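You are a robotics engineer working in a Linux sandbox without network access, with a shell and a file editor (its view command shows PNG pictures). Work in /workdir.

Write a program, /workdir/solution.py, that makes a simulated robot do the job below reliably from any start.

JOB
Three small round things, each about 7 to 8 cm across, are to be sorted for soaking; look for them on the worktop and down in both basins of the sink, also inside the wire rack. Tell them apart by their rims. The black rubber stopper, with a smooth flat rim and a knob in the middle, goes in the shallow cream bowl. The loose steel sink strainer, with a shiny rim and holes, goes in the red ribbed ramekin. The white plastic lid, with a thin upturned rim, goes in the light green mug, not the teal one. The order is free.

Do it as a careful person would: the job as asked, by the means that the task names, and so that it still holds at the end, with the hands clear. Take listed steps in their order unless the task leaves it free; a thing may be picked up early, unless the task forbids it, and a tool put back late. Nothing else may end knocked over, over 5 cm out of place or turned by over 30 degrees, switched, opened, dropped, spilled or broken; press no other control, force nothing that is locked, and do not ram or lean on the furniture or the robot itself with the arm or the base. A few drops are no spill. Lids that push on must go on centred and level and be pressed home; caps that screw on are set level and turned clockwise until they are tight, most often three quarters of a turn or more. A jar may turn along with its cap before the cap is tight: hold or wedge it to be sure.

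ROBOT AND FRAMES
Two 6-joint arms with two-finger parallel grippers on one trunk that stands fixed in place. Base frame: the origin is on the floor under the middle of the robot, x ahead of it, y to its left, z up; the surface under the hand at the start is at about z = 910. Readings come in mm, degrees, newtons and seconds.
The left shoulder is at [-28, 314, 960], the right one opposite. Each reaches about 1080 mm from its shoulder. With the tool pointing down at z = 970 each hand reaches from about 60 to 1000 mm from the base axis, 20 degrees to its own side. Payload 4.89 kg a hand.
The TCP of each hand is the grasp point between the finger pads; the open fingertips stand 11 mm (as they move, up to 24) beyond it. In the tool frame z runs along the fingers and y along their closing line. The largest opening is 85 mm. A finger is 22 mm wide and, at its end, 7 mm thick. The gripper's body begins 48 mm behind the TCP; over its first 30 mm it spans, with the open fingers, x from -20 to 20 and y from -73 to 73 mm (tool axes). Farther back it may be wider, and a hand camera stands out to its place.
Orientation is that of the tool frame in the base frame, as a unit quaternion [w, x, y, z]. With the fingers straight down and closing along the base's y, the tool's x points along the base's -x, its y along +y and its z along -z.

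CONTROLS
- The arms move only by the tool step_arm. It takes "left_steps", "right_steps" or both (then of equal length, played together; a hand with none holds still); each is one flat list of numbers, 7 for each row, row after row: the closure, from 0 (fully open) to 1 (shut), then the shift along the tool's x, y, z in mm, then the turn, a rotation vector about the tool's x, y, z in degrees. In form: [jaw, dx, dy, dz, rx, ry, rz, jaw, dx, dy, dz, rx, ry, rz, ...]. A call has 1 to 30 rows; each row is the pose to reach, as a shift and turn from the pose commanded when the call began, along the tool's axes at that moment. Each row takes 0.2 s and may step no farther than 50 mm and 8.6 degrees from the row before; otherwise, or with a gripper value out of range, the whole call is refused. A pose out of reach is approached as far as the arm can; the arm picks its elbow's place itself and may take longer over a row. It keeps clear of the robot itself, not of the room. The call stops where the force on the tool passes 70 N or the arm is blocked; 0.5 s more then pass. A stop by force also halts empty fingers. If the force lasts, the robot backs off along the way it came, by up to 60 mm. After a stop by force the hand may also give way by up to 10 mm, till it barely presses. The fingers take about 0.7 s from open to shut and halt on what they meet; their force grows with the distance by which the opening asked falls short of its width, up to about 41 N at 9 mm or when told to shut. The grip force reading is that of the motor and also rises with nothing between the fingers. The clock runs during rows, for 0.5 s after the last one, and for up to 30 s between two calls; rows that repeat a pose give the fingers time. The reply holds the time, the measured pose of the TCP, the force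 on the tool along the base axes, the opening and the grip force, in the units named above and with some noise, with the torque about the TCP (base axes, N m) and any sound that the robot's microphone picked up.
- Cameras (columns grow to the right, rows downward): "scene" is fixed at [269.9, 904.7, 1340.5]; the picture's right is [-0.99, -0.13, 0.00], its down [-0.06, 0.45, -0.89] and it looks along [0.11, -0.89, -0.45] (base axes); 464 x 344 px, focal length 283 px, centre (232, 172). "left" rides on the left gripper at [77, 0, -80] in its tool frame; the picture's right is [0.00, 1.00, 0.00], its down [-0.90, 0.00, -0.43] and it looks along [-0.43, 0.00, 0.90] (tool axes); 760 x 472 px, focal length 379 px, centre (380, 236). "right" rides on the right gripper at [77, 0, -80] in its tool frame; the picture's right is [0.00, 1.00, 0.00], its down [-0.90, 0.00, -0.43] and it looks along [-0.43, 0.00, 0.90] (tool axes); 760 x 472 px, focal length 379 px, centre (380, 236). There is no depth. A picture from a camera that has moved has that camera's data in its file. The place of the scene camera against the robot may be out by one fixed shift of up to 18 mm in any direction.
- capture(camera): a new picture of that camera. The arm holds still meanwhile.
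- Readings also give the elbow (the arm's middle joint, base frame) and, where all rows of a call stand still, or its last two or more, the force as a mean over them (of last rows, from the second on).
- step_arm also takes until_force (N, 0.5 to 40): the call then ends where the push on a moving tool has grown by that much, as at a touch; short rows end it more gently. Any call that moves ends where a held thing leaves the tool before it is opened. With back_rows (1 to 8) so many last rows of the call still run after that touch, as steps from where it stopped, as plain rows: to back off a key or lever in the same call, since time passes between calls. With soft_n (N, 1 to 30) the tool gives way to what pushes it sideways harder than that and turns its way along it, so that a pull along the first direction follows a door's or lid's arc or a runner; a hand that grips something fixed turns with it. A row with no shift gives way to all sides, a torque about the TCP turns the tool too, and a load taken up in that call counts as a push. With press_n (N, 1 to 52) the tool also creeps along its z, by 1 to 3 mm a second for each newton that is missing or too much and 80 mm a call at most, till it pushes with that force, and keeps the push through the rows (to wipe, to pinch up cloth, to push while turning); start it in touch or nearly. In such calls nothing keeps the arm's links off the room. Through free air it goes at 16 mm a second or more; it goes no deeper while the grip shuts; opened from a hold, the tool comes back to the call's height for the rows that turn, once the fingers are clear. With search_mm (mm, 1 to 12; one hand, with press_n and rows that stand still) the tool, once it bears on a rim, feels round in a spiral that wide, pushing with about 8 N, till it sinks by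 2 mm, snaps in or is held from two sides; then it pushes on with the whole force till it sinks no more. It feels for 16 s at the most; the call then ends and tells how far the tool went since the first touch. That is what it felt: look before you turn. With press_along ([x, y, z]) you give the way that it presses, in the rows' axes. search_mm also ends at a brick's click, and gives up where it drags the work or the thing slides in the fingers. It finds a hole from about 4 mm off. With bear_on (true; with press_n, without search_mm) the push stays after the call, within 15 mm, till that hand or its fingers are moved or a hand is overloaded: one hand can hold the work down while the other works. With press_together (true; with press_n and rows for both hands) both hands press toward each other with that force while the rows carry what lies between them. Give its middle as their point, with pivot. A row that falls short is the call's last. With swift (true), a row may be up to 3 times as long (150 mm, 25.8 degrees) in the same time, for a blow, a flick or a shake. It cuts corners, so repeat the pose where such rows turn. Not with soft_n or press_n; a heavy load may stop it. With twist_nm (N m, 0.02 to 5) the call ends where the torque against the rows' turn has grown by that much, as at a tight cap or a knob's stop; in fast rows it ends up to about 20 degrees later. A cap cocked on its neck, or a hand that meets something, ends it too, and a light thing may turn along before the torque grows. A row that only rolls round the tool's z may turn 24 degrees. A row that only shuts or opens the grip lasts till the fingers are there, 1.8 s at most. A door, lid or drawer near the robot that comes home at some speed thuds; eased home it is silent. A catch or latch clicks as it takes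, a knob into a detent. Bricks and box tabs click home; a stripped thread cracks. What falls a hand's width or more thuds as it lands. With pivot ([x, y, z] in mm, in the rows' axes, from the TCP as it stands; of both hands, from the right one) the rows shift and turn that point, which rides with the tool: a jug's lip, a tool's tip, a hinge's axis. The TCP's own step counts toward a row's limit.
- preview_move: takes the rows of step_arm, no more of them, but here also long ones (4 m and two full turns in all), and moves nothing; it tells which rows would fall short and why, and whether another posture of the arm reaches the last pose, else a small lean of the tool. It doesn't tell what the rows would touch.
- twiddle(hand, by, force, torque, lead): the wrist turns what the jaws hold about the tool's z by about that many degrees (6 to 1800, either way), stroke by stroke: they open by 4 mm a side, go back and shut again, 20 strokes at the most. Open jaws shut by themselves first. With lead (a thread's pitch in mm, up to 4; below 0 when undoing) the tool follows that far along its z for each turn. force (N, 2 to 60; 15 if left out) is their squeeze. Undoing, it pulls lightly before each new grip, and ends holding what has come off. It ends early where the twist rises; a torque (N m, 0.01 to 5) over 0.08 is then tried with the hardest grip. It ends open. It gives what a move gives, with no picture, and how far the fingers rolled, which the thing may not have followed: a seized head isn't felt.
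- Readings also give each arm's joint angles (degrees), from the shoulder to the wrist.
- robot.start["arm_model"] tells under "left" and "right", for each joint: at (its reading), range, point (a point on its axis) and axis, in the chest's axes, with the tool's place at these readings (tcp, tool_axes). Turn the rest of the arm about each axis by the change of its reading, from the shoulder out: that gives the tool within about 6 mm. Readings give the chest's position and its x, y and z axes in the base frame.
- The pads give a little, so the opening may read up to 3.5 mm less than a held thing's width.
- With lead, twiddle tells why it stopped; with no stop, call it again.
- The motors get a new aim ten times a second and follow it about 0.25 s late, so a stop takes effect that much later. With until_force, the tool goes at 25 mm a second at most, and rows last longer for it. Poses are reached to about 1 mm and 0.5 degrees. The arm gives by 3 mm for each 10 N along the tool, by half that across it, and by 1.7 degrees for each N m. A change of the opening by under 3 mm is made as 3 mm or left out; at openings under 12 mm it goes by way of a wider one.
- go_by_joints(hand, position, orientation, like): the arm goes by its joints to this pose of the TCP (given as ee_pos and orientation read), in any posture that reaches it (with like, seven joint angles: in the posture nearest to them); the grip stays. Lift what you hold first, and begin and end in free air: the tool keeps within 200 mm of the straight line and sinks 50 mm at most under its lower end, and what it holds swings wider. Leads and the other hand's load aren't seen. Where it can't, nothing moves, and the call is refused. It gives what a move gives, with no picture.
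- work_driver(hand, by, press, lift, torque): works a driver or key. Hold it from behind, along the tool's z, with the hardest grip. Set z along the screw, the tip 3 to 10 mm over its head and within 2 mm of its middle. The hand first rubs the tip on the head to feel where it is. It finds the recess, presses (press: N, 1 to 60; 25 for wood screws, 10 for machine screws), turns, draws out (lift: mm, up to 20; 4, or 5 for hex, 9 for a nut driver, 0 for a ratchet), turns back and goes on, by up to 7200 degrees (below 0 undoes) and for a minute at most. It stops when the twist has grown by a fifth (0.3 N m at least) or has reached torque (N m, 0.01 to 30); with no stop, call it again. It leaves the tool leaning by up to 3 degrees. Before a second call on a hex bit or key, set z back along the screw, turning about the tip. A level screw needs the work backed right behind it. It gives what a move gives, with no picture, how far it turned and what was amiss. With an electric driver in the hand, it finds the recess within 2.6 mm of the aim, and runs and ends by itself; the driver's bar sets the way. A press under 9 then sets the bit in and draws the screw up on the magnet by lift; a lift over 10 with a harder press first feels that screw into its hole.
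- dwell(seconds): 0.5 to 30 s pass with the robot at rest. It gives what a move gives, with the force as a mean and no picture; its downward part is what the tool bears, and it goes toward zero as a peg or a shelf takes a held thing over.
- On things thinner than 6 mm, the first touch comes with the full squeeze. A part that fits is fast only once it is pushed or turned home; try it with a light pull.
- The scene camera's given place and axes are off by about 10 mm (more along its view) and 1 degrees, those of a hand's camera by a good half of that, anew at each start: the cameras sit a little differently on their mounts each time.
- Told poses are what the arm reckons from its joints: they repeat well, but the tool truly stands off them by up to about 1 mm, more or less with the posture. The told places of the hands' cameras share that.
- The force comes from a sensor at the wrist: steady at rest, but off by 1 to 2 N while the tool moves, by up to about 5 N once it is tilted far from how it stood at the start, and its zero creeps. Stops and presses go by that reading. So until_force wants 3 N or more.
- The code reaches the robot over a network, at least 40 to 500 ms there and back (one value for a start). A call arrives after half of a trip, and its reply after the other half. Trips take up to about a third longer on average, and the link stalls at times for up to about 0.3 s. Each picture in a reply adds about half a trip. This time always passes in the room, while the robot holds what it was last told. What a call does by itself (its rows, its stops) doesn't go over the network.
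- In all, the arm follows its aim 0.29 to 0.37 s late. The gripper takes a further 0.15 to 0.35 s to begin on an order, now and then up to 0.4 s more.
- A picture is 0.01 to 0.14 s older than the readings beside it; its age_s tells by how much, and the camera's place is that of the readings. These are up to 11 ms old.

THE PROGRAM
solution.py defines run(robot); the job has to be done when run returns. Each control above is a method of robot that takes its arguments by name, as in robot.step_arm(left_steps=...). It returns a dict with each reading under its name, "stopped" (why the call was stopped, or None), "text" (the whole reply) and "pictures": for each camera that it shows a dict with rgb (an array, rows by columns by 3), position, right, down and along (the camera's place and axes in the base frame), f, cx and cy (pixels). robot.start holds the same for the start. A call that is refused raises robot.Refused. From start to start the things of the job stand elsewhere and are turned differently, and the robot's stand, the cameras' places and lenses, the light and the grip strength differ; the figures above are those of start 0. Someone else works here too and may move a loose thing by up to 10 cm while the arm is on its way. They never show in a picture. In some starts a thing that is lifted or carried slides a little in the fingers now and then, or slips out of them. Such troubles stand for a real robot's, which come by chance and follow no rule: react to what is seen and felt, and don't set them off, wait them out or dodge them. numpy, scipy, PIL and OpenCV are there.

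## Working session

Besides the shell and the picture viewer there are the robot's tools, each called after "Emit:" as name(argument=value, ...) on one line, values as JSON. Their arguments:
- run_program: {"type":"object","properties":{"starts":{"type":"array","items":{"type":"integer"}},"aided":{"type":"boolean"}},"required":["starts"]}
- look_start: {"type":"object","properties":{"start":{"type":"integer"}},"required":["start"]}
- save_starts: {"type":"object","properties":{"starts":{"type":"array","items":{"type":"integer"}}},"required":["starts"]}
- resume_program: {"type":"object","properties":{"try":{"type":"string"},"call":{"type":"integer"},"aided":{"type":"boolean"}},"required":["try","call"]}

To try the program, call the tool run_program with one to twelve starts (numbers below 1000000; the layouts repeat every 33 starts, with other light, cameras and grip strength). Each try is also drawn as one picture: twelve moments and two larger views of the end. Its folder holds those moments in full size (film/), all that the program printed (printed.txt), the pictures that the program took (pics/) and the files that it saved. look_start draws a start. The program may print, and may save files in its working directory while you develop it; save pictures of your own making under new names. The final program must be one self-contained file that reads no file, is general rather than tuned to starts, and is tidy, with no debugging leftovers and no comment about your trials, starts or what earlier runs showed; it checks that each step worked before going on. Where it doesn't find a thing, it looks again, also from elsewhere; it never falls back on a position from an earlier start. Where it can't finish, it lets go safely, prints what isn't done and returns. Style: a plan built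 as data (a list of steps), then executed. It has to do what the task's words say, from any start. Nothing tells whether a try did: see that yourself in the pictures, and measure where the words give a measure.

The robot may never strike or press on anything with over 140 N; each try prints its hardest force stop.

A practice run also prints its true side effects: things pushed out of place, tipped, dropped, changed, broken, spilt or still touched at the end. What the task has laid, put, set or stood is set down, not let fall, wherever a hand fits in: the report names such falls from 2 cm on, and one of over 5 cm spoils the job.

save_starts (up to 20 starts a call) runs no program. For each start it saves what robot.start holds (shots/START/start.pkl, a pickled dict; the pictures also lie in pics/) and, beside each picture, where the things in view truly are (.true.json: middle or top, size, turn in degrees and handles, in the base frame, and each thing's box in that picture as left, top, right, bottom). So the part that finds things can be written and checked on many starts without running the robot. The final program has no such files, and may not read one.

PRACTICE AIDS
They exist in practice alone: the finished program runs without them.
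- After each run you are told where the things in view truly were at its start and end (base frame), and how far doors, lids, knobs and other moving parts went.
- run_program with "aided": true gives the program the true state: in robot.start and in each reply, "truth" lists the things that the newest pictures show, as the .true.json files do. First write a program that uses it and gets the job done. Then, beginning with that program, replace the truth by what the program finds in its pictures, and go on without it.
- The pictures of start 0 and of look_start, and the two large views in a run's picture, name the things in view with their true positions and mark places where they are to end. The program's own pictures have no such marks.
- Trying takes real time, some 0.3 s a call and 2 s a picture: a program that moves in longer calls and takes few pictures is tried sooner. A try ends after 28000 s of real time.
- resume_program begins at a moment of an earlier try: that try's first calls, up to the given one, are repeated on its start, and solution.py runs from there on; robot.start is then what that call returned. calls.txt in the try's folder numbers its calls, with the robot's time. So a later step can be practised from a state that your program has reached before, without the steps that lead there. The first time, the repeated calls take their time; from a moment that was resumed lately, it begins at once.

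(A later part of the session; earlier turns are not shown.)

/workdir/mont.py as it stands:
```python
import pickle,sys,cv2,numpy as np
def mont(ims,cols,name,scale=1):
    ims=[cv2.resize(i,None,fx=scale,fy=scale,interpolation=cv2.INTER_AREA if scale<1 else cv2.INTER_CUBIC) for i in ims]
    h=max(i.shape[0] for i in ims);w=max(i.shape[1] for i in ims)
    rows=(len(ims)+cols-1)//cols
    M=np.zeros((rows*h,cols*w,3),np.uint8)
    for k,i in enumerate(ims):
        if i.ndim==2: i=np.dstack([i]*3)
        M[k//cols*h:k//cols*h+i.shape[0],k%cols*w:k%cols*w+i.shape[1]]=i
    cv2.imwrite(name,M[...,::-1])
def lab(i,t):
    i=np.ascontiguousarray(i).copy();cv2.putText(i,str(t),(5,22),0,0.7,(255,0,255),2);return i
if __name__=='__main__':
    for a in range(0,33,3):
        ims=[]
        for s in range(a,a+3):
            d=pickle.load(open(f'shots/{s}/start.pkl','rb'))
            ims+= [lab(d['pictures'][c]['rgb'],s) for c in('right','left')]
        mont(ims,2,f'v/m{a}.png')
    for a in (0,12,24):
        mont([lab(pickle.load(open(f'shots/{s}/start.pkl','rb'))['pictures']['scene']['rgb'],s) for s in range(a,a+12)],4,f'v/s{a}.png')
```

View /workdir/v/a.png

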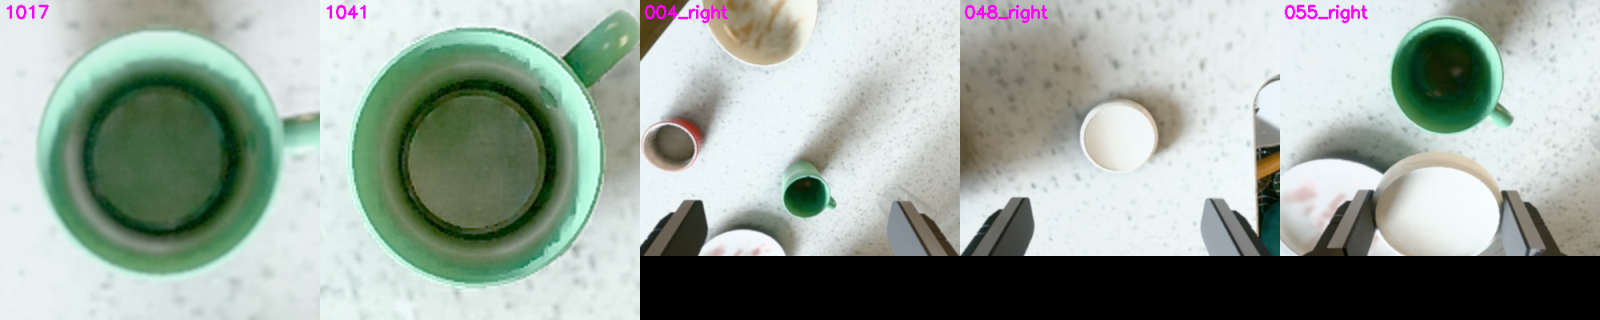

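Emit:
run_program(starts=[2013,2014,2015,2016,2017,2018,2019,2020,2021,2022,2023,2024])

```text
start 2013: the program ran to its end; ended at 374 s after 112 calls; force stops 0; side effects: none; picture: runs/023_start2013/film.png
truly, at the start (base frame, mm): sink stopper middle [512.0, 368.0, 650.0], turned -121.0 degrees; cream bowl middle [662.0, -295.0, 932.0], turned -148.0 degrees; sink strainer middle [637.0, -27.0, 671.0], turned -90.0 degrees; ramekin middle [352.0, -557.0, 933.0], turned -38.0 degrees; plastic lid middle [383.0, -438.0, 915.0], turned -111.0 degrees; green mug middle [623.0, -609.0, 955.0], turned 180.0 degrees
truly, at the end (base frame, mm): sink stopper middle [663.0, -296.0, 929.0], turned -166.0 degrees; cream bowl middle [662.0, -295.0, 932.0], turned -148.0 degrees; sink strainer middle [353.0, -558.0, 951.0], turned -165.0 degrees; ramekin middle [352.0, -557.0, 933.0], turned -38.0 degrees; green mug middle [623.0, -609.0, 955.0], turned 180.0 degrees
truly, parts that move: tap lever turns from 0 (shut) to 30 (open) degrees: -0 at the start, -0 to -0 on the way, -0 at the end; temperature collar turns from 0 (shut) to 90 (open) degrees: -0 at the start, -0 to -0 on the way, -0 at the end; tap spout turns from 0 (shut) to 60 (open) degrees: 0 at the start, 0 to 0 on the way, 0 at the end; grinding plate turns from 0 (shut) to 360 (open) degrees: 0 at the start, 0 to 0 on the way, 0 at the end; disposer button slides from 0 (shut) to 5 (open) mm: -0 at the start, -0 to -0 on the way, -0 at the end
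the fingers missed the plastic lid
the plastic lid is in the light green mug
the sink stopper is in the cream bowl
the sink strainer is in the red ramekin

start 2014: the program ran to its end; ended at 335 s after 91 calls; force stops 0; side effects: none; picture: runs/023_start2014/film.png
truly, at the start (base frame, mm): sink stopper middle [901.0, 427.0, 650.0], turned -48.0 degrees; cream bowl middle [621.0, -220.0, 932.0], turned -90.0 degrees; sink strainer middle [787.0, 23.0, 671.0], turned -90.0 degrees; ramekin middle [471.0, -276.0, 933.0], turned -179.0 degrees; plastic lid middle [429.0, -377.0, 915.0], turned 89.0 degrees; green mug middle [589.0, -604.0, 955.0], turned -33.0 degrees
truly, at the end (base frame, mm): sink stopper middle [621.0, -222.0, 929.0], turned -93.0 degrees; cream bowl middle [621.0, -220.0, 932.0], turned -90.0 degrees; sink strainer middle [470.0, -275.0, 951.0], turned -105.0 degrees; ramekin middle [471.0, -276.0, 933.0], turned -179.0 degrees; plastic lid middle [573.0, -593.0, 922.0], turned 60.0 degrees; green mug middle [589.0, -604.0, 955.0], turned -33.0 degrees
truly, parts that move: dishwasher program dial turns from 0 (shut) to 240 (open) degrees: 0 at the start, 0 to 0 on the way, 0 at the end; tap lever turns from 0 (shut) to 30 (open) degrees: -0 at the start, -0 to -0 on the way, -0 at the end; temperature collar turns from 0 (shut) to 90 (open) degrees: -0 at the start, -0 to -0 on the way, -0 at the end; tap spout turns from 0 (shut) to 60 (open) degrees: 0 at the start, 0 to 0 on the way, 0 at the end; grinding plate turns from 0 (shut) to 360 (open) degrees: 0 at the start, 0 to 0 on the way, 0 at the end; disposer button slides from 0 (shut) to 5 (open) mm: -0 at the start, -0 to -0 on the way, -0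 at the end; right sink cupboard door turns from 0 (shut) to 108 (open) degrees: 0 at the start, 0 to 0 on the way, 0 at the end
the plastic lid is in the light green mug
the sink stopper is in the cream bowl
the sink strainer is in the red ramekin

start 2015: the program ran to its end; ended at 362 s after 101 calls; force stops 0; side effects: none; picture: runs/023_start2015/film.png
truly, at the start (base frame, mm): sink stopper middle [547.0, 312.0, 650.0], turned 121.0 degrees; cream bowl middle [676.0, -415.0, 932.0], turned 75.0 degrees; sink strainer middle [737.0, -127.0, 671.0], turned -90.0 degrees; ramekin middle [477.0, -546.0, 933.0], turned -108.0 degrees; plastic lid middle [393.0, -171.0, 915.0], turned -151.0 degrees; green mug middle [654.0, -634.0, 955.0], turned 160.0 degrees
truly, at the end (base frame, mm): sink stopper middle [677.0, -414.0, 929.0], turned 69.0 degrees; cream bowl middle [676.0, -415.0, 932.0], turned 75.0 degrees; sink strainer middle [478.0, -546.0, 951.0], turned -131.0 degrees; ramekin middle [477.0, -546.0, 933.0], turned -108.0 degrees; green mug middle [654.0, -634.0, 955.0], turned 160.0 degrees
truly, parts that move: disposer button slides from 0 (shut) to 5 (open) mm: -0 at the start, -0 to -0 on the way, -0 at the end; tap lever turns from 0 (shut) to 30 (open) degrees: -0 at the start, -0 to -0 on the way, -0 at the end; temperature collar turns from 0 (shut) to 90 (open) degrees: -0 at the start, -0 to -0 on the way, -0 at the end; tap spout turns from 0 (shut) to 60 (open) degrees: 0 at the start, 0 to 0 on the way, 0 at the end; soap pump slides from 0 (shut) to 13 (open) mm: -0 at the start, -0 to -0 on the way, -0 at the end; grinding plate turns from 0 (shut) to 360 (open) degrees: 0 at the start, 0 to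 0 on the way, 0 at the end
the plastic lid slipped out of the fingers
the plastic lid is in the light green mug
the sink stopper is in the cream bowl
the sink strainer is in the red ramekin

start 2016: the program ran to its end; ended at 328 s after 92 calls; force stops 0; side effects: none; picture: runs/023_start2016/film.png
truly, at the start (base frame, mm): sink stopper middle [517.0, 312.0, 650.0], turned -132.0 degrees; cream bowl middle [593.0, -470.0, 932.0], turned -90.0 degrees; sink strainer middle [637.0, -227.0, 671.0], turned -90.0 degrees; ramekin middle [316.0, -551.0, 933.0], turned -28.0 degrees; plastic lid middle [296.0, -363.0, 915.0], turned 120.0 degrees; green mug middle [856.0, -529.0, 955.0], turned 142.0 degrees; tap spout middle [780.0, 88.0, 1233.0], turned to 0.0 degrees (shut 0.0, open 60.0)
truly, at the end (base frame, mm): sink stopper middle [594.0, -470.0, 929.0], turned 168.0 degrees; cream bowl middle [593.0, -470.0, 932.0], turned -90.0 degrees; sink strainer middle [315.0, -553.0, 951.0], turned -166.0 degrees; ramekin middle [316.0, -551.0, 933.0], turned -28.0 degrees; green mug middle [857.0, -529.0, 955.0], turned 142.0 degrees
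truly, parts that move: tap spout turns from 0 (shut) to 60 (open) degrees: 0 at the start, 0 to 0 on the way, 0 at the end; tap lever turns from 0 (shut) to 30 (open) degrees: -0 at the start, -0 to -0 on the way, -0 at the end; temperature collar turns from 0 (shut) to 90 (open) degrees: -0 at the start, -0 to -0 on the way, -0 at the end; disposer button slides from 0 (shut) to 5 (open) mm: -0 at the start, -0 to -0 on the way, -0 at the end; soap pump slides from 0 (shut) to 13 (open) mm: -0 at the start, -0 to -0 on the way, -0 at the end; grinding plate turns from 0 (shut) to 360 (open) degrees: 0 at the start, 0 to 0 on the way, 0 at the end
the plastic lid is in the light green mug
the sink stopper is in the cream bowl
the sink strainer is in the red ramekin

start 2017: the program ran to its end; ended at 421 s after 124 calls; force stops 0; side effects: none; picture: runs/023_start2017/film.png
truly, at the start (base frame, mm): sink stopper middle [907.0, 462.0, 650.0], turned -156.0 degrees; cream bowl middle [798.0, -459.0, 932.0], turned -76.0 degrees; sink strainer middle [837.0, -77.0, 671.0], turned -90.0 degrees; ramekin middle [524.0, -696.0, 933.0], turned -152.0 degrees; plastic lid middle [491.0, -425.0, 915.0], turned -58.0 degrees; green mug middle [715.0, -711.0, 955.0], turned 151.0 degrees
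truly, at the end (base frame, mm): sink stopper middle [797.0, -460.0, 929.0], turned 116.0 degrees; cream bowl middle [798.0, -459.0, 932.0], turned -76.0 degrees; sink strainer middle [524.0, -698.0, 951.0], turned -108.0 degrees; ramekin middle [524.0, -697.0, 933.0], turned -152.0 degrees; green mug middle [715.0, -711.0, 955.0], turned 151.0 degrees
truly, parts that move: dishwasher program dial turns from 0 (shut) to 240 (open) degrees: 0 at the start, 0 to 0 on the way, 0 at the end; tap lever turns from 0 (shut) to 30 (open) degrees: -0 at the start, -0 to -0 on the way, -0 at the end; temperature collar turns from 0 (shut) to 90 (open) degrees: -0 at the start, -0 to -0 on the way, -0 at the end; tap spout turns from 0 (shut) to 60 (open) degrees: 0 at the start, 0 to 0 on the way, 0 at the end; soap pump slides from 0 (shut) to 13 (open) mm: -0 at the start, -0 to -0 on the way, -0 at the end; grinding plate turns from 0 (shut) to 360 (open) degrees: 0 at the start, 0 to 0 on the way, 0 at the end
the fingers missed the sink stopper
the plastic lid is in the light green mug
the sink stopper is in the cream bowl
the sink strainer is in the red ramekin

start 2018: the program ran to its end; ended at 449 s after 121 calls; force stops 0; side effects: none; picture: runs/023_start2018/film.png
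truly, at the start (base frame, mm): sink stopper middle [801.0, 409.0, 650.0], turned 60.0 degrees; cream bowl middle [739.0, -351.0, 932.0], turned -57.0 degrees; sink strainer middle [787.0, -77.0, 671.0], turned -90.0 degrees; ramekin middle [581.0, -691.0, 933.0], turned -63.0 degrees; plastic lid middle [490.0, -401.0, 915.0], turned -72.0 degrees; green mug middle [719.0, -714.0, 955.0], turned 104.0 degrees
truly, at the end (base frame, mm): sink stopper middle [738.0, -351.0, 929.0], turned 0.0 degrees; cream bowl middle [739.0, -351.0, 932.0], turned -57.0 degrees; sink strainer middle [580.0, -693.0, 951.0], turned -168.0 degrees; ramekin middle [580.0, -692.0, 933.0], turned -63.0 degrees; green mug middle [719.0, -715.0, 955.0], turned 104.0 degrees
truly, parts that move: tap lever turns from 0 (shut) to 30 (open) degrees: -0 at the start, -0 to -0 on the way, -0 at the end; tap spout turns from 0 (shut) to 60 (open) degrees: 0 at the start, 0 to 0 on the way, 0 at the end; soap pump slides from 0 (shut) to 13 (open) mm: -0 at the start, -0 to -0 on the way, -0 at the end; grinding plate turns from 0 (shut) to 360 (open) degrees: 0 at the start, 0 to 0 on the way, 0 at the end; disposer button slides from 0 (shut) to 5 (open) mm: -0 at the start, -0 to -0 on the way, -0 at the end
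the fingers missed the plastic lid
the plastic lid is in the light green mug
the sink stopper is in the cream bowl
the sink strainer is in the red ramekin

start 2019: the program ran to its end; ended at 463 s after 118 calls; force stops 0; side effects: none; picture: runs/023_start2019/film.png
truly, at the start (base frame, mm): sink stopper middle [958.0, 345.0, 650.0], turned 155.0 degrees; cream bowl middle [795.0, -487.0, 932.0], turned -10.0 degrees; sink strainer middle [837.0, -27.0, 671.0], turned -90.0 degrees; ramekin middle [568.0, -461.0, 933.0], turned -22.0 degrees; plastic lid middle [718.0, -174.0, 915.0], turned -170.0 degrees; green mug middle [880.0, -651.0, 955.0], turned -4.0 degrees
truly, at the end (base frame, mm): sink stopper middle [795.0, -487.0, 929.0], turned 111.0 degrees; cream bowl middle [795.0, -487.0, 932.0], turned -10.0 degrees; sink strainer middle [568.0, -462.0, 951.0], turned -105.0 degrees; ramekin middle [568.0, -461.0, 933.0], turned -22.0 degrees; green mug middle [880.0, -651.0, 955.0], turned -4.0 degrees
truly, parts that move: dishwasher program dial turns from 0 (shut) to 240 (open) degrees: 0 at the start, 0 to 0 on the way, 0 at the end; tap lever turns from 0 (shut) to 30 (open) degrees: -0 at the start, -0 to -0 on the way, -0 at the end; tap spout turns from 0 (shut) to 60 (open) degrees: 0 at the start, 0 to 0 on the way, 0 at the end; soap pump slides from 0 (shut) to 13 (open) mm: -0 at the start, -0 to -0 on the way, -0 at the end; grinding plate turns from 0 (shut) to 360 (open) degrees: 0 at the start, 0 to 0 on the way, 0 at the end
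the plastic lid is in the light green mug
the sink stopper is in the cream bowl
the sink strainer is in the red ramekin

start 2020: the program ran to its end; ended at 380 s after 105 calls; force stops 0; side effects: none; picture: runs/023_start2020/film.png
truly, at the start (base frame, mm): sink stopper middle [850.0, 426.0, 650.0], turned 153.0 degrees; cream bowl middle [780.0, -251.0, 932.0], turned 18.0 degrees; sink strainer middle [788.0, 23.0, 671.0], turned -90.0 degrees; ramekin middle [584.0, -531.0, 933.0], turned -64.0 degrees; plastic lid middle [498.0, -91.0, 915.0], turned 176.0 degrees; green mug middle [748.0, -605.0, 955.0], turned 114.0 degrees
truly, at the end (base frame, mm): sink stopper middle [782.0, -251.0, 929.0], turned 107.0 degrees; cream bowl middle [780.0, -251.0, 932.0], turned 18.0 degrees; sink strainer middle [584.0, -533.0, 951.0], turned -45.0 degrees; ramekin middle [584.0, -532.0, 933.0], turned -63.0 degrees; green mug middle [748.0, -605.0, 955.0], turned 114.0 degrees
truly, parts that move: dishwasher program dial turns from 0 (shut) to 240 (open) degrees: 0 at the start, 0 to 0 on the way, 0 at the end; tap lever turns from 0 (shut) to 30 (open) degrees: -0 at the start, -0 to -0 on the way, -0 at the end; temperature collar turns from 0 (shut) to 90 (open) degrees: -0 at the start, -0 to -0 on the way, -0 at the end; tap spout turns from 0 (shut) to 60 (open) degrees: 0 at the start, 0 to 0 on the way, 0 at the end; soap pump slides from 0 (shut) to 13 (open) mm: -0 at the start, -0 to -0 on the way, -0 at the end; grinding plate turns from 0 (shut) to 360 (open) degrees: 0 at the start, 0 to 0 on the way, 0 at the end; disposer button slides from 0 (shut) to 5 (open) mm: -0 at the start, -0 to -0 on the way, -0 at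 the end
the plastic lid is in the light green mug
the sink stopper is in the cream bowl
the sink strainer is in the red ramekin

start 2021: the program ran to its end; ended at 357 s after 106 calls; force stops 0; side effects: none; picture: runs/023_start2021/film.png
truly, at the start (base frame, mm): sink stopper middle [897.0, 542.0, 650.0], turned -106.0 degrees; cream bowl middle [817.0, -259.0, 932.0], turned -109.0 degrees; sink strainer middle [838.0, 23.0, 671.0], turned -90.0 degrees; ramekin middle [509.0, -339.0, 933.0], turned -86.0 degrees; plastic lid middle [649.0, -116.0, 915.0], turned -68.0 degrees; green mug middle [729.0, -554.0, 955.0], turned 150.0 degrees
truly, at the end (base frame, mm): sink stopper middle [817.0, -259.0, 929.0], turned 178.0 degrees; cream bowl middle [817.0, -259.0, 932.0], turned -109.0 degrees; sink strainer middle [512.0, -343.0, 951.0], turned -44.0 degrees; ramekin middle [510.0, -339.0, 933.0], turned -86.0 degrees; green mug middle [729.0, -554.0, 955.0], turned 150.0 degrees
truly, parts that move: dishwasher program dial turns from 0 (shut) to 240 (open) degrees: 0 at the start, 0 to 0 on the way, 0 at the end; tap lever turns from 0 (shut) to 30 (open) degrees: -0 at the start, -0 to -0 on the way, -0 at the end; tap spout turns from 0 (shut) to 60 (open) degrees: 0 at the start, 0 to 0 on the way, 0 at the end; grinding plate turns from 0 (shut) to 360 (open) degrees: 0 at the start, 0 to 0 on the way, 0 at the end; right sink cupboard door turns from 0 (shut) to 108 (open) degrees: 0 at the start, 0 to 0 on the way, 0 at the end
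the plastic lid is in the light green mug
the sink stopper is in the cream bowl
the sink strainer is in the red ramekin

start 2022: the program ran to its end; ended at 324 s after 94 calls; force stops 0; side effects: none; picture: runs/023_start2022/film.png
truly, at the start (base frame, mm): sink stopper middle [755.0, 848.0, 650.0], turned 104.0 degrees; cream bowl middle [819.0, -64.0, 932.0], turned -87.0 degrees; sink strainer middle [738.0, 273.0, 671.0], turned -90.0 degrees; ramekin middle [442.0, -199.0, 933.0], turned -162.0 degrees; plastic lid middle [382.0, 322.0, 915.0], turned 127.0 degrees; green mug middle [606.0, -64.0, 955.0], turned 171.0 degrees
truly, at the end (base frame, mm): cream bowl middle [819.0, -64.0, 932.0], turned -87.0 degrees; sink strainer middle [440.0, -200.0, 951.0], turned -135.0 degrees; ramekin middle [441.0, -201.0, 933.0], turned -161.0 degrees; green mug middle [606.0, -64.0, 955.0], turned 171.0 degrees
truly, parts that move: dishwasher program dial turns from 0 (shut) to 240 (open) degrees: 0 at the start, 0 to 0 on the way, 0 at the end; tap lever turns from 0 (shut) to 30 (open) degrees: -0 at the start, -0 to -0 on the way, -0 at the end; temperature collar turns from 0 (shut) to 90 (open) degrees: -0 at the start, -0 to -0 on the way, -0 at the end; tap spout turns from 0 (shut) to 60 (open) degrees: 0 at the start, 0 to 0 on the way, 0 at the end; grinding plate turns from 0 (shut) to 360 (open) degrees: 0 at the start, 0 to 0 on the way, 0 at the end; left sink cupboard door turns from 0 (shut) to 108 (open) degrees: 0 at the start, 0 to 0 on the way, 0 at the end; right sink cupboard door turns from 0 (shut) to 108 (open) degrees: 0 at the start, 0 to 0 on the way, 0 at the end; disposer button slides from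 0 (shut) to 5 (open) mm: -0 at the start, -0 to -0 on the way, -0 at the end
the plastic lid is in the light green mug
the sink stopper is in the cream bowl
the sink strainer is in the red ramekin

start 2023: the program ran to its end; ended at 411 s after 108 calls; force stops 0; side effects: none; picture: runs/023_start2023/film.png
truly, at the start (base frame, mm): sink stopper middle [703.0, 441.0, 650.0], turned 128.0 degrees; cream bowl middle [653.0, -298.0, 932.0], turned 45.0 degrees; sink strainer middle [787.0, -27.0, 671.0], turned -90.0 degrees; ramekin middle [559.0, -499.0, 933.0], turned 120.0 degrees; plastic lid middle [444.0, -96.0, 915.0], turned 57.0 degrees; green mug middle [865.0, -297.0, 955.0], turned -8.0 degrees
truly, at the end (base frame, mm): sink stopper middle [651.0, -296.0, 929.0], turned -31.0 degrees; cream bowl middle [653.0, -298.0, 932.0], turned 45.0 degrees; sink strainer middle [559.0, -495.0, 951.0], turned -80.0 degrees; ramekin middle [557.0, -497.0, 933.0], turned 119.0 degrees; green mug middle [865.0, -297.0, 955.0], turned -8.0 degrees
truly, parts that move: disposer button slides from 0 (shut) to 5 (open) mm: -0 at the start, -0 to -0 on the way, -0 at the end; tap lever turns from 0 (shut) to 30 (open) degrees: -0 at the start, -0 to -0 on the way, -0 at the end; tap spout turns from 0 (shut) to 60 (open) degrees: 0 at the start, 0 to 0 on the way, 0 at the end; soap pump slides from 0 (shut) to 13 (open) mm: -0 at the start, -0 to -0 on the way, -0 at the end; grinding plate turns from 0 (shut) to 360 (open) degrees: 0 at the start, 0 to 0 on the way, 0 at the end
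the plastic lid slipped out of the fingers
the red ramekin is not where it was
the plastic lid is in the light green mug
the sink stopper is in the cream bowl
the sink strainer is in the red ramekin

start 2024: the program ran to its end; ended at 435 s after 118 calls; force stops 0; side effects: none; picture: runs/023_start2024/film.png
truly, at the start (base frame, mm): sink stopper middle [859.0, 467.0, 650.0], turned 111.0 degrees; cream bowl middle [803.0, -391.0, 932.0], turned 14.0 degrees; sink strainer middle [837.0, -27.0, 671.0], turned -90.0 degrees; ramekin middle [571.0, -407.0, 933.0], turned 30.0 degrees; plastic lid middle [704.0, -172.0, 915.0], turned -176.0 degrees; green mug middle [733.0, -613.0, 955.0], turned 43.0 degrees
truly, at the end (base frame, mm): sink stopper middle [803.0, -391.0, 929.0], turned 35.0 degrees; cream bowl middle [803.0, -391.0, 932.0], turned 14.0 degrees; sink strainer middle [570.0, -410.0, 951.0], turned -136.0 degrees; ramekin middle [571.0, -408.0, 933.0], turned 29.0 degrees; green mug middle [733.0, -613.0, 955.0], turned 43.0 degrees
truly, parts that move: dishwasher program dial turns from 0 (shut) to 240 (open) degrees: 0 at the start, 0 to 0 on the way, 0 at the end; tap lever turns from 0 (shut) to 30 (open) degrees: -0 at the start, -0 to -0 on the way, -0 at the end; temperature collar turns from 0 (shut) to 90 (open) degrees: -0 at the start, -0 to -0 on the way, -0 at the end; tap spout turns from 0 (shut) to 60 (open) degrees: 0 at the start, 0 to 0 on the way, 0 at the end; soap pump slides from 0 (shut) to 13 (open) mm: -0 at the start, -0 to -0 on the way, -0 at the end; grinding plate turns from 0 (shut) to 360 (open) degrees: 0 at the start, 0 to 0 on the way, 0 at the end; left sink cupboard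 door turns from 0 (shut) to 108 (open) degrees: 0 at the start, 0 to 0 on the way, 0 at the end; right sink cupboard door turns from 0 (shut) to 108 (open) degrees: 0 at the start, 0 to 0 on the way, 0 at the end
the sink stopper is not where it was
the plastic lid is in the light green mug
the sink stopper is in the cream bowl
the sink strainer is in the red ramekin
```

```bash
cd /workdir && cat endv.py && python3 endv.py 023 && ls -la v/a.png && md5sum solution.py && cat src/p*.py | md5sum
```

```text
import sys,glob,cv2,numpy as np
from PIL import Image
from mont import *
ims=[]
for d in sorted(glob.glob(f'runs/{sys.argv[1]}_start*'),key=lambda d:int(d.split('start')[1])):
    P=sorted(glob.glob(d+'/pics/*.png'))
    for p in P[-3:]:
        ims.append(lab(np.ascontiguousarray(np.array(Image.open(p).convert('RGB'))[20:300,230:530]),d.split('start')[1]))
mont(ims,6,'v/a.png',0.95)
-rw-r--r-- 1 agent agent 4063352 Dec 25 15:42 v/a.png
de12e1102f3ef3f4a9c253f8c9b6f23c  solution.py
de12e1102f3ef3f4a9c253f8c9b6f23c  -
```

View /workdir/v/a.png

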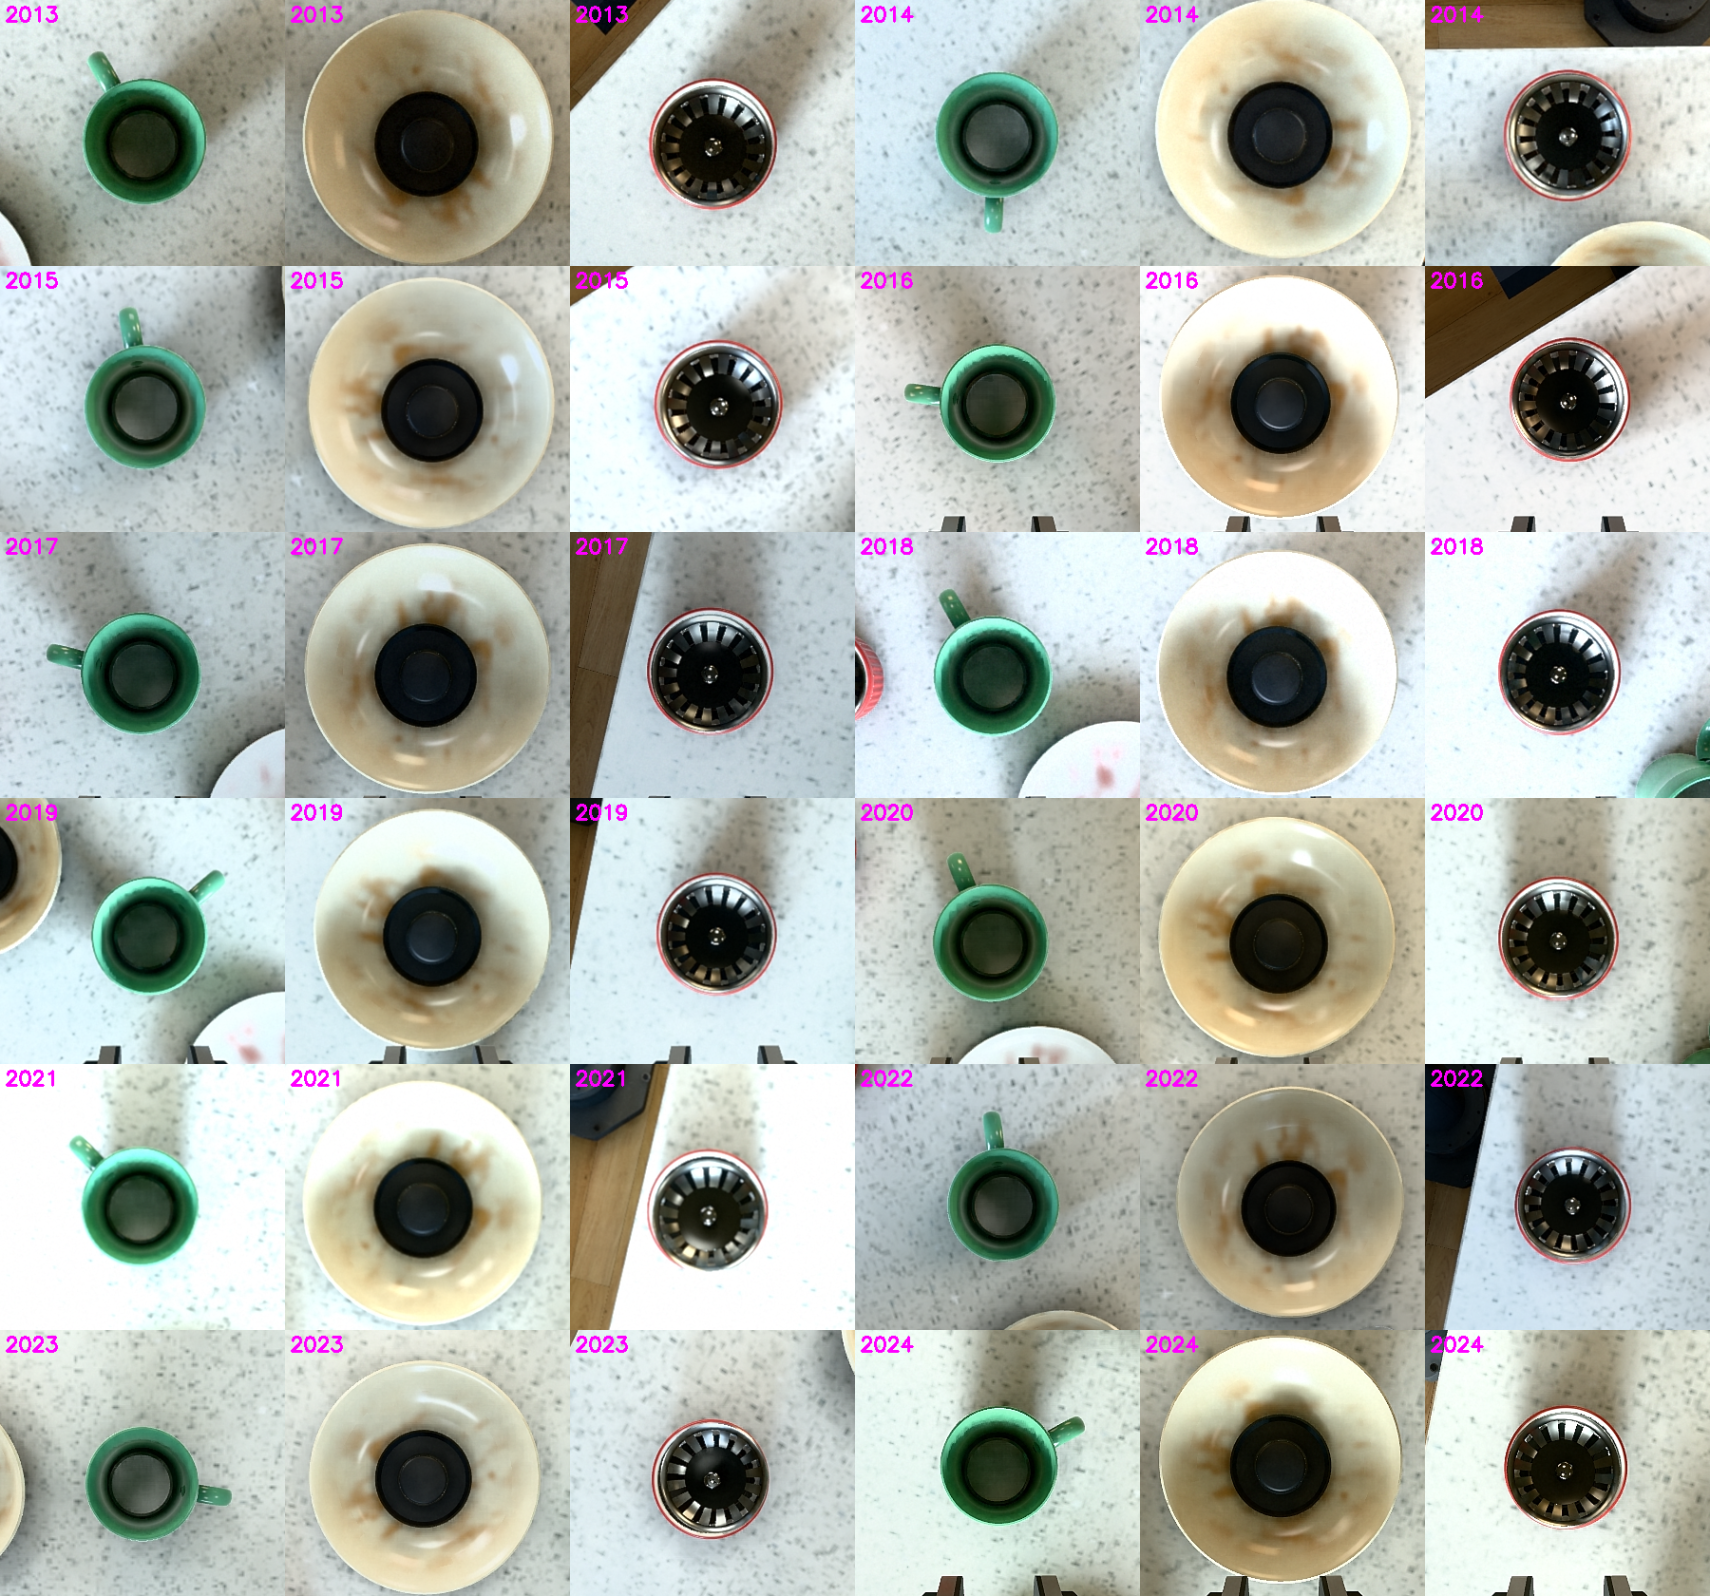

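Emit:
run_program(starts=[2025,2027,2028,2030,2032,2033,2034,2035,2036])

```text
start 2025: the program ran to its end; ended at 336 s after 104 calls; force stops 0; side effects: none; picture: runs/024_start2025/film.png
truly, at the start (base frame, mm): sink stopper middle [578.0, 435.0, 650.0], turned 67.0 degrees; cream bowl middle [486.0, -170.0, 932.0], turned -90.0 degrees; sink strainer middle [638.0, 73.0, 671.0], turned -90.0 degrees; ramekin middle [331.0, -394.0, 933.0], turned 28.0 degrees; plastic lid middle [307.0, -171.0, 915.0], turned 44.0 degrees; green mug middle [606.0, -396.0, 955.0], turned -146.0 degrees; juice glass middle [800.0, -410.0, 956.0], turned -90.0 degrees
truly, at the end (base frame, mm): sink stopper middle [490.0, -170.0, 929.0], turned 6.0 degrees; cream bowl middle [486.0, -170.0, 932.0], turned -90.0 degrees; sink strainer middle [333.0, -396.0, 951.0], turned -136.0 degrees; ramekin middle [333.0, -395.0, 933.0], turned 28.0 degrees; plastic lid middle [622.0, -386.0, 922.0], turned 29.0 degrees; green mug middle [606.0, -396.0, 955.0], turned -146.0 degrees
truly, parts that move: tap lever turns from 0 (shut) to 30 (open) degrees: -0 at the start, -0 to -0 on the way, -0 at the end; temperature collar turns from 0 (shut) to 90 (open) degrees: -0 at the start, -0 to -0 on the way, -0 at the end; tap spout turns from 0 (shut) to 60 (open) degrees: 0 at the start, 0 to 0 on the way, 0 at the end; grinding plate turns from 0 (shut) to 360 (open) degrees: 0 at the start, 0 to 0 on the way, 0 at the end
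the fingers missed the plastic lid
the plastic lid is in the light green mug
the sink stopper is in the cream bowl
the sink strainer is in the red ramekin

start 2027: the program ran to its end; ended at 417 s after 115 calls; force stops 0; side effects: none; picture: runs/024_start2027/film.png
truly, at the start (base frame, mm): sink stopper middle [829.0, 388.0, 650.0], turned 31.0 degrees; cream bowl middle [800.0, -271.0, 932.0], turned -90.0 degrees; sink strainer middle [887.0, -77.0, 671.0], turned -90.0 degrees; ramekin middle [552.0, -517.0, 933.0], turned -178.0 degrees; plastic lid middle [557.0, -234.0, 915.0], turned 105.0 degrees; green mug middle [993.0, -398.0, 955.0], turned -25.0 degrees
truly, at the end (base frame, mm): sink stopper middle [804.0, -272.0, 929.0], turned -135.0 degrees; cream bowl middle [800.0, -271.0, 932.0], turned -90.0 degrees; sink strainer middle [552.0, -519.0, 951.0], turned -147.0 degrees; ramekin middle [552.0, -517.0, 933.0], turned -178.0 degrees; green mug middle [993.0, -398.0, 955.0], turned -25.0 degrees
truly, parts that move: dishwasher power button slides from 0 (shut) to 2 (open) mm: -0 at the start, -0 to -0 on the way, -0 at the end; dishwasher program dial turns from 0 (shut) to 240 (open) degrees: 0 at the start, 0 to 0 on the way, 0 at the end; tap lever turns from 0 (shut) to 30 (open) degrees: -0 at the start, -0 to -0 on the way, -0 at the end; temperature collar turns from 0 (shut) to 90 (open) degrees: -0 at the start, -0 to -0 on the way, -0 at the end; tap spout turns from 0 (shut) to 60 (open) degrees: 0 at the start, 0 to 0 on the way, 0 at the end; soap pump slides from 0 (shut) to 13 (open) mm: -0 at the start, -0 to -0 on the way, -0 at the end; disposer button slides from 0 (shut) to 5 (open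) mm: -0 at the start, -0 to -0 on the way, -0 at the end; grinding plate turns from 0 (shut) to 360 (open) degrees: 0 at the start, 0 to 0 on the way, 0 at the end
the fingers missed the plastic lid
the plastic lid is not where it was
the plastic lid is in the light green mug
the sink stopper is in the cream bowl
the sink strainer is in the red ramekin

start 2028: the program ran to its end; ended at 429 s after 125 calls; force stops 0; side effects: none; picture: runs/024_start2028/film.png
truly, at the start (base frame, mm): sink stopper middle [776.0, 430.0, 650.0], turned 92.0 degrees; cream bowl middle [825.0, -358.0, 932.0], turned 147.0 degrees; sink strainer middle [837.0, -27.0, 671.0], turned -90.0 degrees; ramekin middle [631.0, -560.0, 933.0], turned 77.0 degrees; plastic lid middle [573.0, -228.0, 915.0], turned -128.0 degrees; green mug middle [855.0, -609.0, 955.0], turned -131.0 degrees
truly, at the end (base frame, mm): sink stopper middle [825.0, -357.0, 929.0], turned -41.0 degrees; cream bowl middle [825.0, -358.0, 932.0], turned 147.0 degrees; sink strainer middle [631.0, -560.0, 951.0], turned -151.0 degrees; ramekin middle [631.0, -560.0, 933.0], turned 77.0 degrees; green mug middle [856.0, -609.0, 955.0], turned -132.0 degrees
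truly, parts that move: dishwasher program dial turns from 0 (shut) to 240 (open) degrees: 0 at the start, 0 to 0 on the way, 0 at the end; tap lever turns from 0 (shut) to 30 (open) degrees: -0 at the start, -0 to -0 on the way, -0 at the end; temperature collar turns from 0 (shut) to 90 (open) degrees: -0 at the start, -0 to -0 on the way, -0 at the end; tap spout turns from 0 (shut) to 60 (open) degrees: 0 at the start, 0 to 0 on the way, 0 at the end; soap pump slides from 0 (shut) to 13 (open) mm: -0 at the start, -0 to -0 on the way, -0 at the end; grinding plate turns from 0 (shut) to 360 (open) degrees: 0 at the start, 0 to 0 on the way, 0 at the end; disposer button slides from 0 (shut) to 5 (open) mm: -0 at the start, -0 to -0 on the way, -0 at the end
the fingers missed the plastic lid
the plastic lid is in the light green mug
the sink stopper is in the cream bowl
the sink strainer is in the red ramekin

start 2030: the program ran to its end; ended at 401 s after 124 calls; force stops 0; side effects: none; picture: runs/024_start2030/film.png
truly, at the start (base frame, mm): sink stopper middle [828.0, 832.0, 650.0], turned 75.0 degrees; cream bowl middle [700.0, 28.0, 932.0], turned -90.0 degrees; sink strainer middle [788.0, 223.0, 671.0], turned -90.0 degrees; ramekin middle [559.0, -181.0, 933.0], turned -75.0 degrees; plastic lid middle [481.0, 251.0, 915.0], turned -14.0 degrees; green mug middle [923.0, -149.0, 955.0], turned 11.0 degrees
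truly, at the end (base frame, mm): sink stopper middle [698.0, 28.0, 929.0], turned 16.0 degrees; cream bowl middle [700.0, 28.0, 932.0], turned -90.0 degrees; sink strainer middle [558.0, -182.0, 951.0], turned -134.0 degrees; ramekin middle [558.0, -181.0, 933.0], turned -75.0 degrees; green mug middle [923.0, -149.0, 955.0], turned 11.0 degrees
truly, parts that move: dishwasher program dial turns from 0 (shut) to 240 (open) degrees: 0 at the start, 0 to 0 on the way, 0 at the end; tap lever turns from 0 (shut) to 30 (open) degrees: -0 at the start, -0 to -0 on the way, -0 at the end; temperature collar turns from 0 (shut) to 90 (open) degrees: -0 at the start, -0 to -0 on the way, -0 at the end; tap spout turns from 0 (shut) to 60 (open) degrees: 0 at the start, 0 to 0 on the way, 0 at the end; disposer button slides from 0 (shut) to 5 (open) mm: -0 at the start, -0 to -0 on the way, -0 at the end; grinding plate turns from 0 (shut) to 360 (open) degrees: 0 at the start, 0 to 0 on the way, 0 at the end; right sink cupboard door turns from 0 (shut) to 108 (open) degrees: 0 at the start, 0 to 0 on the way, 0 at the end
the fingers missed the plastic lid
the sink stopper slipped out of the fingers
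the plastic lid is in the light green mug
the sink stopper is in the cream bowl
the sink strainer is in the red ramekin

start 2032: the program ran to its end; ended at 407 s after 113 calls; force stops 0; side effects: none; picture: runs/024_start2032/film.png
truly, at the start (base frame, mm): sink stopper middle [815.0, 206.0, 650.0], turned 127.0 degrees; cream bowl middle [813.0, -425.0, 932.0], turned 148.0 degrees; sink strainer middle [787.0, -177.0, 671.0], turned -90.0 degrees; ramekin middle [583.0, -842.0, 933.0], turned -103.0 degrees; plastic lid middle [544.0, -582.0, 915.0], turned 144.0 degrees; green mug middle [766.0, -808.0, 955.0], turned 167.0 degrees
truly, at the end (base frame, mm): sink stopper middle [812.0, -426.0, 929.0], turned 85.0 degrees; cream bowl middle [813.0, -425.0, 932.0], turned 148.0 degrees; sink strainer middle [584.0, -842.0, 951.0], turned -121.0 degrees; ramekin middle [583.0, -842.0, 933.0], turned -102.0 degrees; green mug middle [766.0, -808.0, 955.0], turned 167.0 degrees
truly, parts that move: tap spout turns from 0 (shut) to 60 (open) degrees: 0 at the start, 0 to 0 on the way, 0 at the end; tap lever turns from 0 (shut) to 30 (open) degrees: -0 at the start, -0 to -0 on the way, -0 at the end; temperature collar turns from 0 (shut) to 90 (open) degrees: -0 at the start, -0 to -0 on the way, -0 at the end; grinding plate turns from 0 (shut) to 360 (open) degrees: 0 at the start, 0 to 0 on the way, 0 at the end; disposer button slides from 0 (shut) to 5 (open) mm: -0 at the start, -0 to -0 on the way, -0 at the end
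the plastic lid is in the light green mug
the sink stopper is in the cream bowl
the sink strainer is in the red ramekin

start 2033: the program ran to its end; ended at 644 s after 199 calls; force stops 0; side effects: none; picture: runs/024_start2033/film.png
truly, at the start (base frame, mm): sink stopper middle [831.0, 894.0, 650.0], turned -11.0 degrees; cream bowl middle [877.0, 14.0, 932.0], turned -10.0 degrees; sink strainer middle [788.0, 323.0, 671.0], turned -90.0 degrees; ramekin middle [460.0, -126.0, 933.0], turned -1.0 degrees; plastic lid middle [561.0, 181.0, 915.0], turned -154.0 degrees; green mug middle [605.0, -318.0, 955.0], turned -50.0 degrees
truly, at the end (base frame, mm): sink stopper middle [882.0, 9.0, 929.0], turned 137.0 degrees; cream bowl middle [877.0, 14.0, 932.0], turned -10.0 degrees; sink strainer middle [460.0, -127.0, 951.0], turned -135.0 degrees; ramekin middle [460.0, -126.0, 933.0], turned -1.0 degrees; plastic lid middle [593.0, -305.0, 922.0], turned 172.0 degrees; green mug middle [605.0, -318.0, 955.0], turned -50.0 degrees
truly, parts that move: disposer button slides from 0 (shut) to 5 (open) mm: -0 at the start, -0 to -0 on the way, -0 at the end; tap lever turns from 0 (shut) to 30 (open) degrees: -0 at the start, -0 to -0 on the way, -0 at the end; temperature collar turns from 0 (shut) to 90 (open) degrees: -0 at the start, -0 to -0 on the way, -0 at the end; tap spout turns from 0 (shut) to 60 (open) degrees: 0 at the start, 0 to 0 on the way, 0 at the end; soap pump slides from 0 (shut) to 13 (open) mm: -0 at the start, -0 to -0 on the way, -0 at the end; grinding plate turns from 0 (shut) to 360 (open) degrees: 0 at the start, 0 to 0 on the way, 0 at the end
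the fingers missed the plastic lid
the sink stopper slipped out of the fingers
the sink stopper slipped out of the fingers
the fingers missed the sink stopper
the fingers missed the sink stopper
the sink stopper is not where it was
the fingers missed the sink stopper
the fingers missed the sink stopper
the fingers missed the sink stopper
the fingers missed the sink stopper
the fingers missed the sink stopper
the sink stopper would not go in
the plastic lid is in the light green mug
the sink stopper is in the cream bowl
the sink strainer is in the red ramekin

start 2034: the program ran to its end; ended at 401 s after 112 calls; force stops 0; side effects: none; picture: runs/024_start2034/film.png
truly, at the start (base frame, mm): sink stopper middle [900.0, 483.0, 650.0], turned 173.0 degrees; cream bowl middle [669.0, -273.0, 932.0], turned -86.0 degrees; sink strainer middle [787.0, -27.0, 671.0], turned -90.0 degrees; ramekin middle [604.0, -716.0, 933.0], turned -134.0 degrees; plastic lid middle [510.0, -347.0, 915.0], turned 122.0 degrees; green mug middle [699.0, -519.0, 955.0], turned -15.0 degrees; dishwasher program dial middle [433.0, -465.0, 777.0], turned to 0.0 degrees (shut 0.0, open 240.0)
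truly, at the end (base frame, mm): sink stopper middle [671.0, -273.0, 929.0], turned 103.0 degrees; cream bowl middle [669.0, -273.0, 932.0], turned -86.0 degrees; sink strainer middle [603.0, -719.0, 950.0], turned -109.0 degrees; ramekin middle [604.0, -716.0, 933.0], turned -134.0 degrees; green mug middle [699.0, -519.0, 955.0], turned -15.0 degrees
truly, parts that move: dishwasher program dial turns from 0 (shut) to 240 (open) degrees: 0 at the start, 0 to 0 on the way, 0 at the end; tap lever turns from 0 (shut) to 30 (open) degrees: -0 at the start, -0 to -0 on the way, -0 at the end; temperature collar turns from 0 (shut) to 90 (open) degrees: -0 at the start, -0 to -0 on the way, -0 at the end; tap spout turns from 0 (shut) to 60 (open) degrees: 0 at the start, 0 to 0 on the way, 0 at the end; soap pump slides from 0 (shut) to 13 (open) mm: -0 at the start, -0 to -0 on the way, -0 at the end; grinding plate turns from 0 (shut) to 360 (open) degrees: 0 at the start, 0 to 0 on the way, 0 at the end; disposer button slides from 0 (shut) to 5 (open) mm: -0 at the start, -0 to -0 on the way, -0 at the end
the plastic lid slipped out of the fingers
the plastic lid slipped out of the fingers
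the plastic lid is in the light green mug
the sink stopper is in the cream bowl
the sink strainer is in the red ramekin

start 2035: the program ran to its end; ended at 420 s after 115 calls; force stops 0; side effects: none; picture: runs/024_start2035/film.png
truly, at the start (base frame, mm): sink stopper middle [749.0, 313.0, 650.0], turned -40.0 degrees; cream bowl middle [806.0, -389.0, 932.0], turned 80.0 degrees; sink strainer middle [787.0, -77.0, 671.0], turned -90.0 degrees; ramekin middle [491.0, -530.0, 933.0], turned -41.0 degrees; plastic lid middle [436.0, -18.0, 915.0], turned 19.0 degrees; green mug middle [745.0, -601.0, 955.0], turned -121.0 degrees
truly, at the end (base frame, mm): sink stopper middle [806.0, -390.0, 929.0], turned -84.0 degrees; cream bowl middle [806.0, -389.0, 932.0], turned 80.0 degrees; sink strainer middle [491.0, -532.0, 951.0], turned -121.0 degrees; ramekin middle [491.0, -530.0, 933.0], turned -41.0 degrees; green mug middle [745.0, -601.0, 955.0], turned -121.0 degrees
truly, parts that move: tap lever turns from 0 (shut) to 30 (open) degrees: -0 at the start, -0 to -0 on the way, -0 at the end; temperature collar turns from 0 (shut) to 90 (open) degrees: -0 at the start, -0 to -0 on the way, -0 at the end; tap spout turns from 0 (shut) to 60 (open) degrees: 0 at the start, 0 to 0 on the way, 0 at the end; grinding plate turns from 0 (shut) to 360 (open) degrees: 0 at the start, 0 to 0 on the way, 0 at the end; left sink cupboard door turns from 0 (shut) to 108 (open) degrees: 0 at the start, 0 to 0 on the way, 0 at the end; disposer button slides from 0 (shut) to 5 (open) mm: -0 at the start, -0 to -0 on the way, -0 at the end; right sink cupboard door turns from 0 (shut) to 108 (open) degrees: 0 at the start, 0 to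 0 on the way, 0 at the end
the plastic lid is in the light green mug
the sink stopper is in the cream bowl
the sink strainer is in the red ramekin

start 2036: the program ran to its end; ended at 305 s after 98 calls; force stops 0; side effects: none; picture: runs/024_start2036/film.png
truly, at the start (base frame, mm): sink stopper middle [501.0, 358.0, 650.0], turned 51.0 degrees; cream bowl middle [550.0, -227.0, 932.0], turned -90.0 degrees; sink strainer middle [637.0, -27.0, 671.0], turned -90.0 degrees; ramekin middle [328.0, -473.0, 933.0], turned 101.0 degrees; plastic lid middle [340.0, -74.0, 915.0], turned -58.0 degrees; green mug middle [509.0, -434.0, 955.0], turned 111.0 degrees
truly, at the end (base frame, mm): sink stopper middle [549.0, -228.0, 929.0], turned 21.0 degrees; cream bowl middle [550.0, -227.0, 932.0], turned -90.0 degrees; sink strainer middle [330.0, -477.0, 950.0], turned -151.0 degrees; ramekin middle [328.0, -474.0, 933.0], turned 101.0 degrees; plastic lid middle [517.0, -452.0, 922.0], turned -133.0 degrees; green mug middle [509.0, -434.0, 955.0], turned 111.0 degrees
truly, parts that move: tap lever turns from 0 (shut) to 30 (open) degrees: -0 at the start, -0 to -0 on the way, -0 at the end; temperature collar turns from 0 (shut) to 90 (open) degrees: -0 at the start, -0 to -0 on the way, -0 at the end; tap spout turns from 0 (shut) to 60 (open) degrees: 0 at the start, 0 to 0 on the way, 0 at the end; grinding plate turns from 0 (shut) to 360 (open) degrees: 0 at the start, 0 to 0 on the way, 0 at the end
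the fingers missed the plastic lid
the plastic lid is in the light green mug
the sink stopper is in the cream bowl
the sink strainer is in the red ramekin
```

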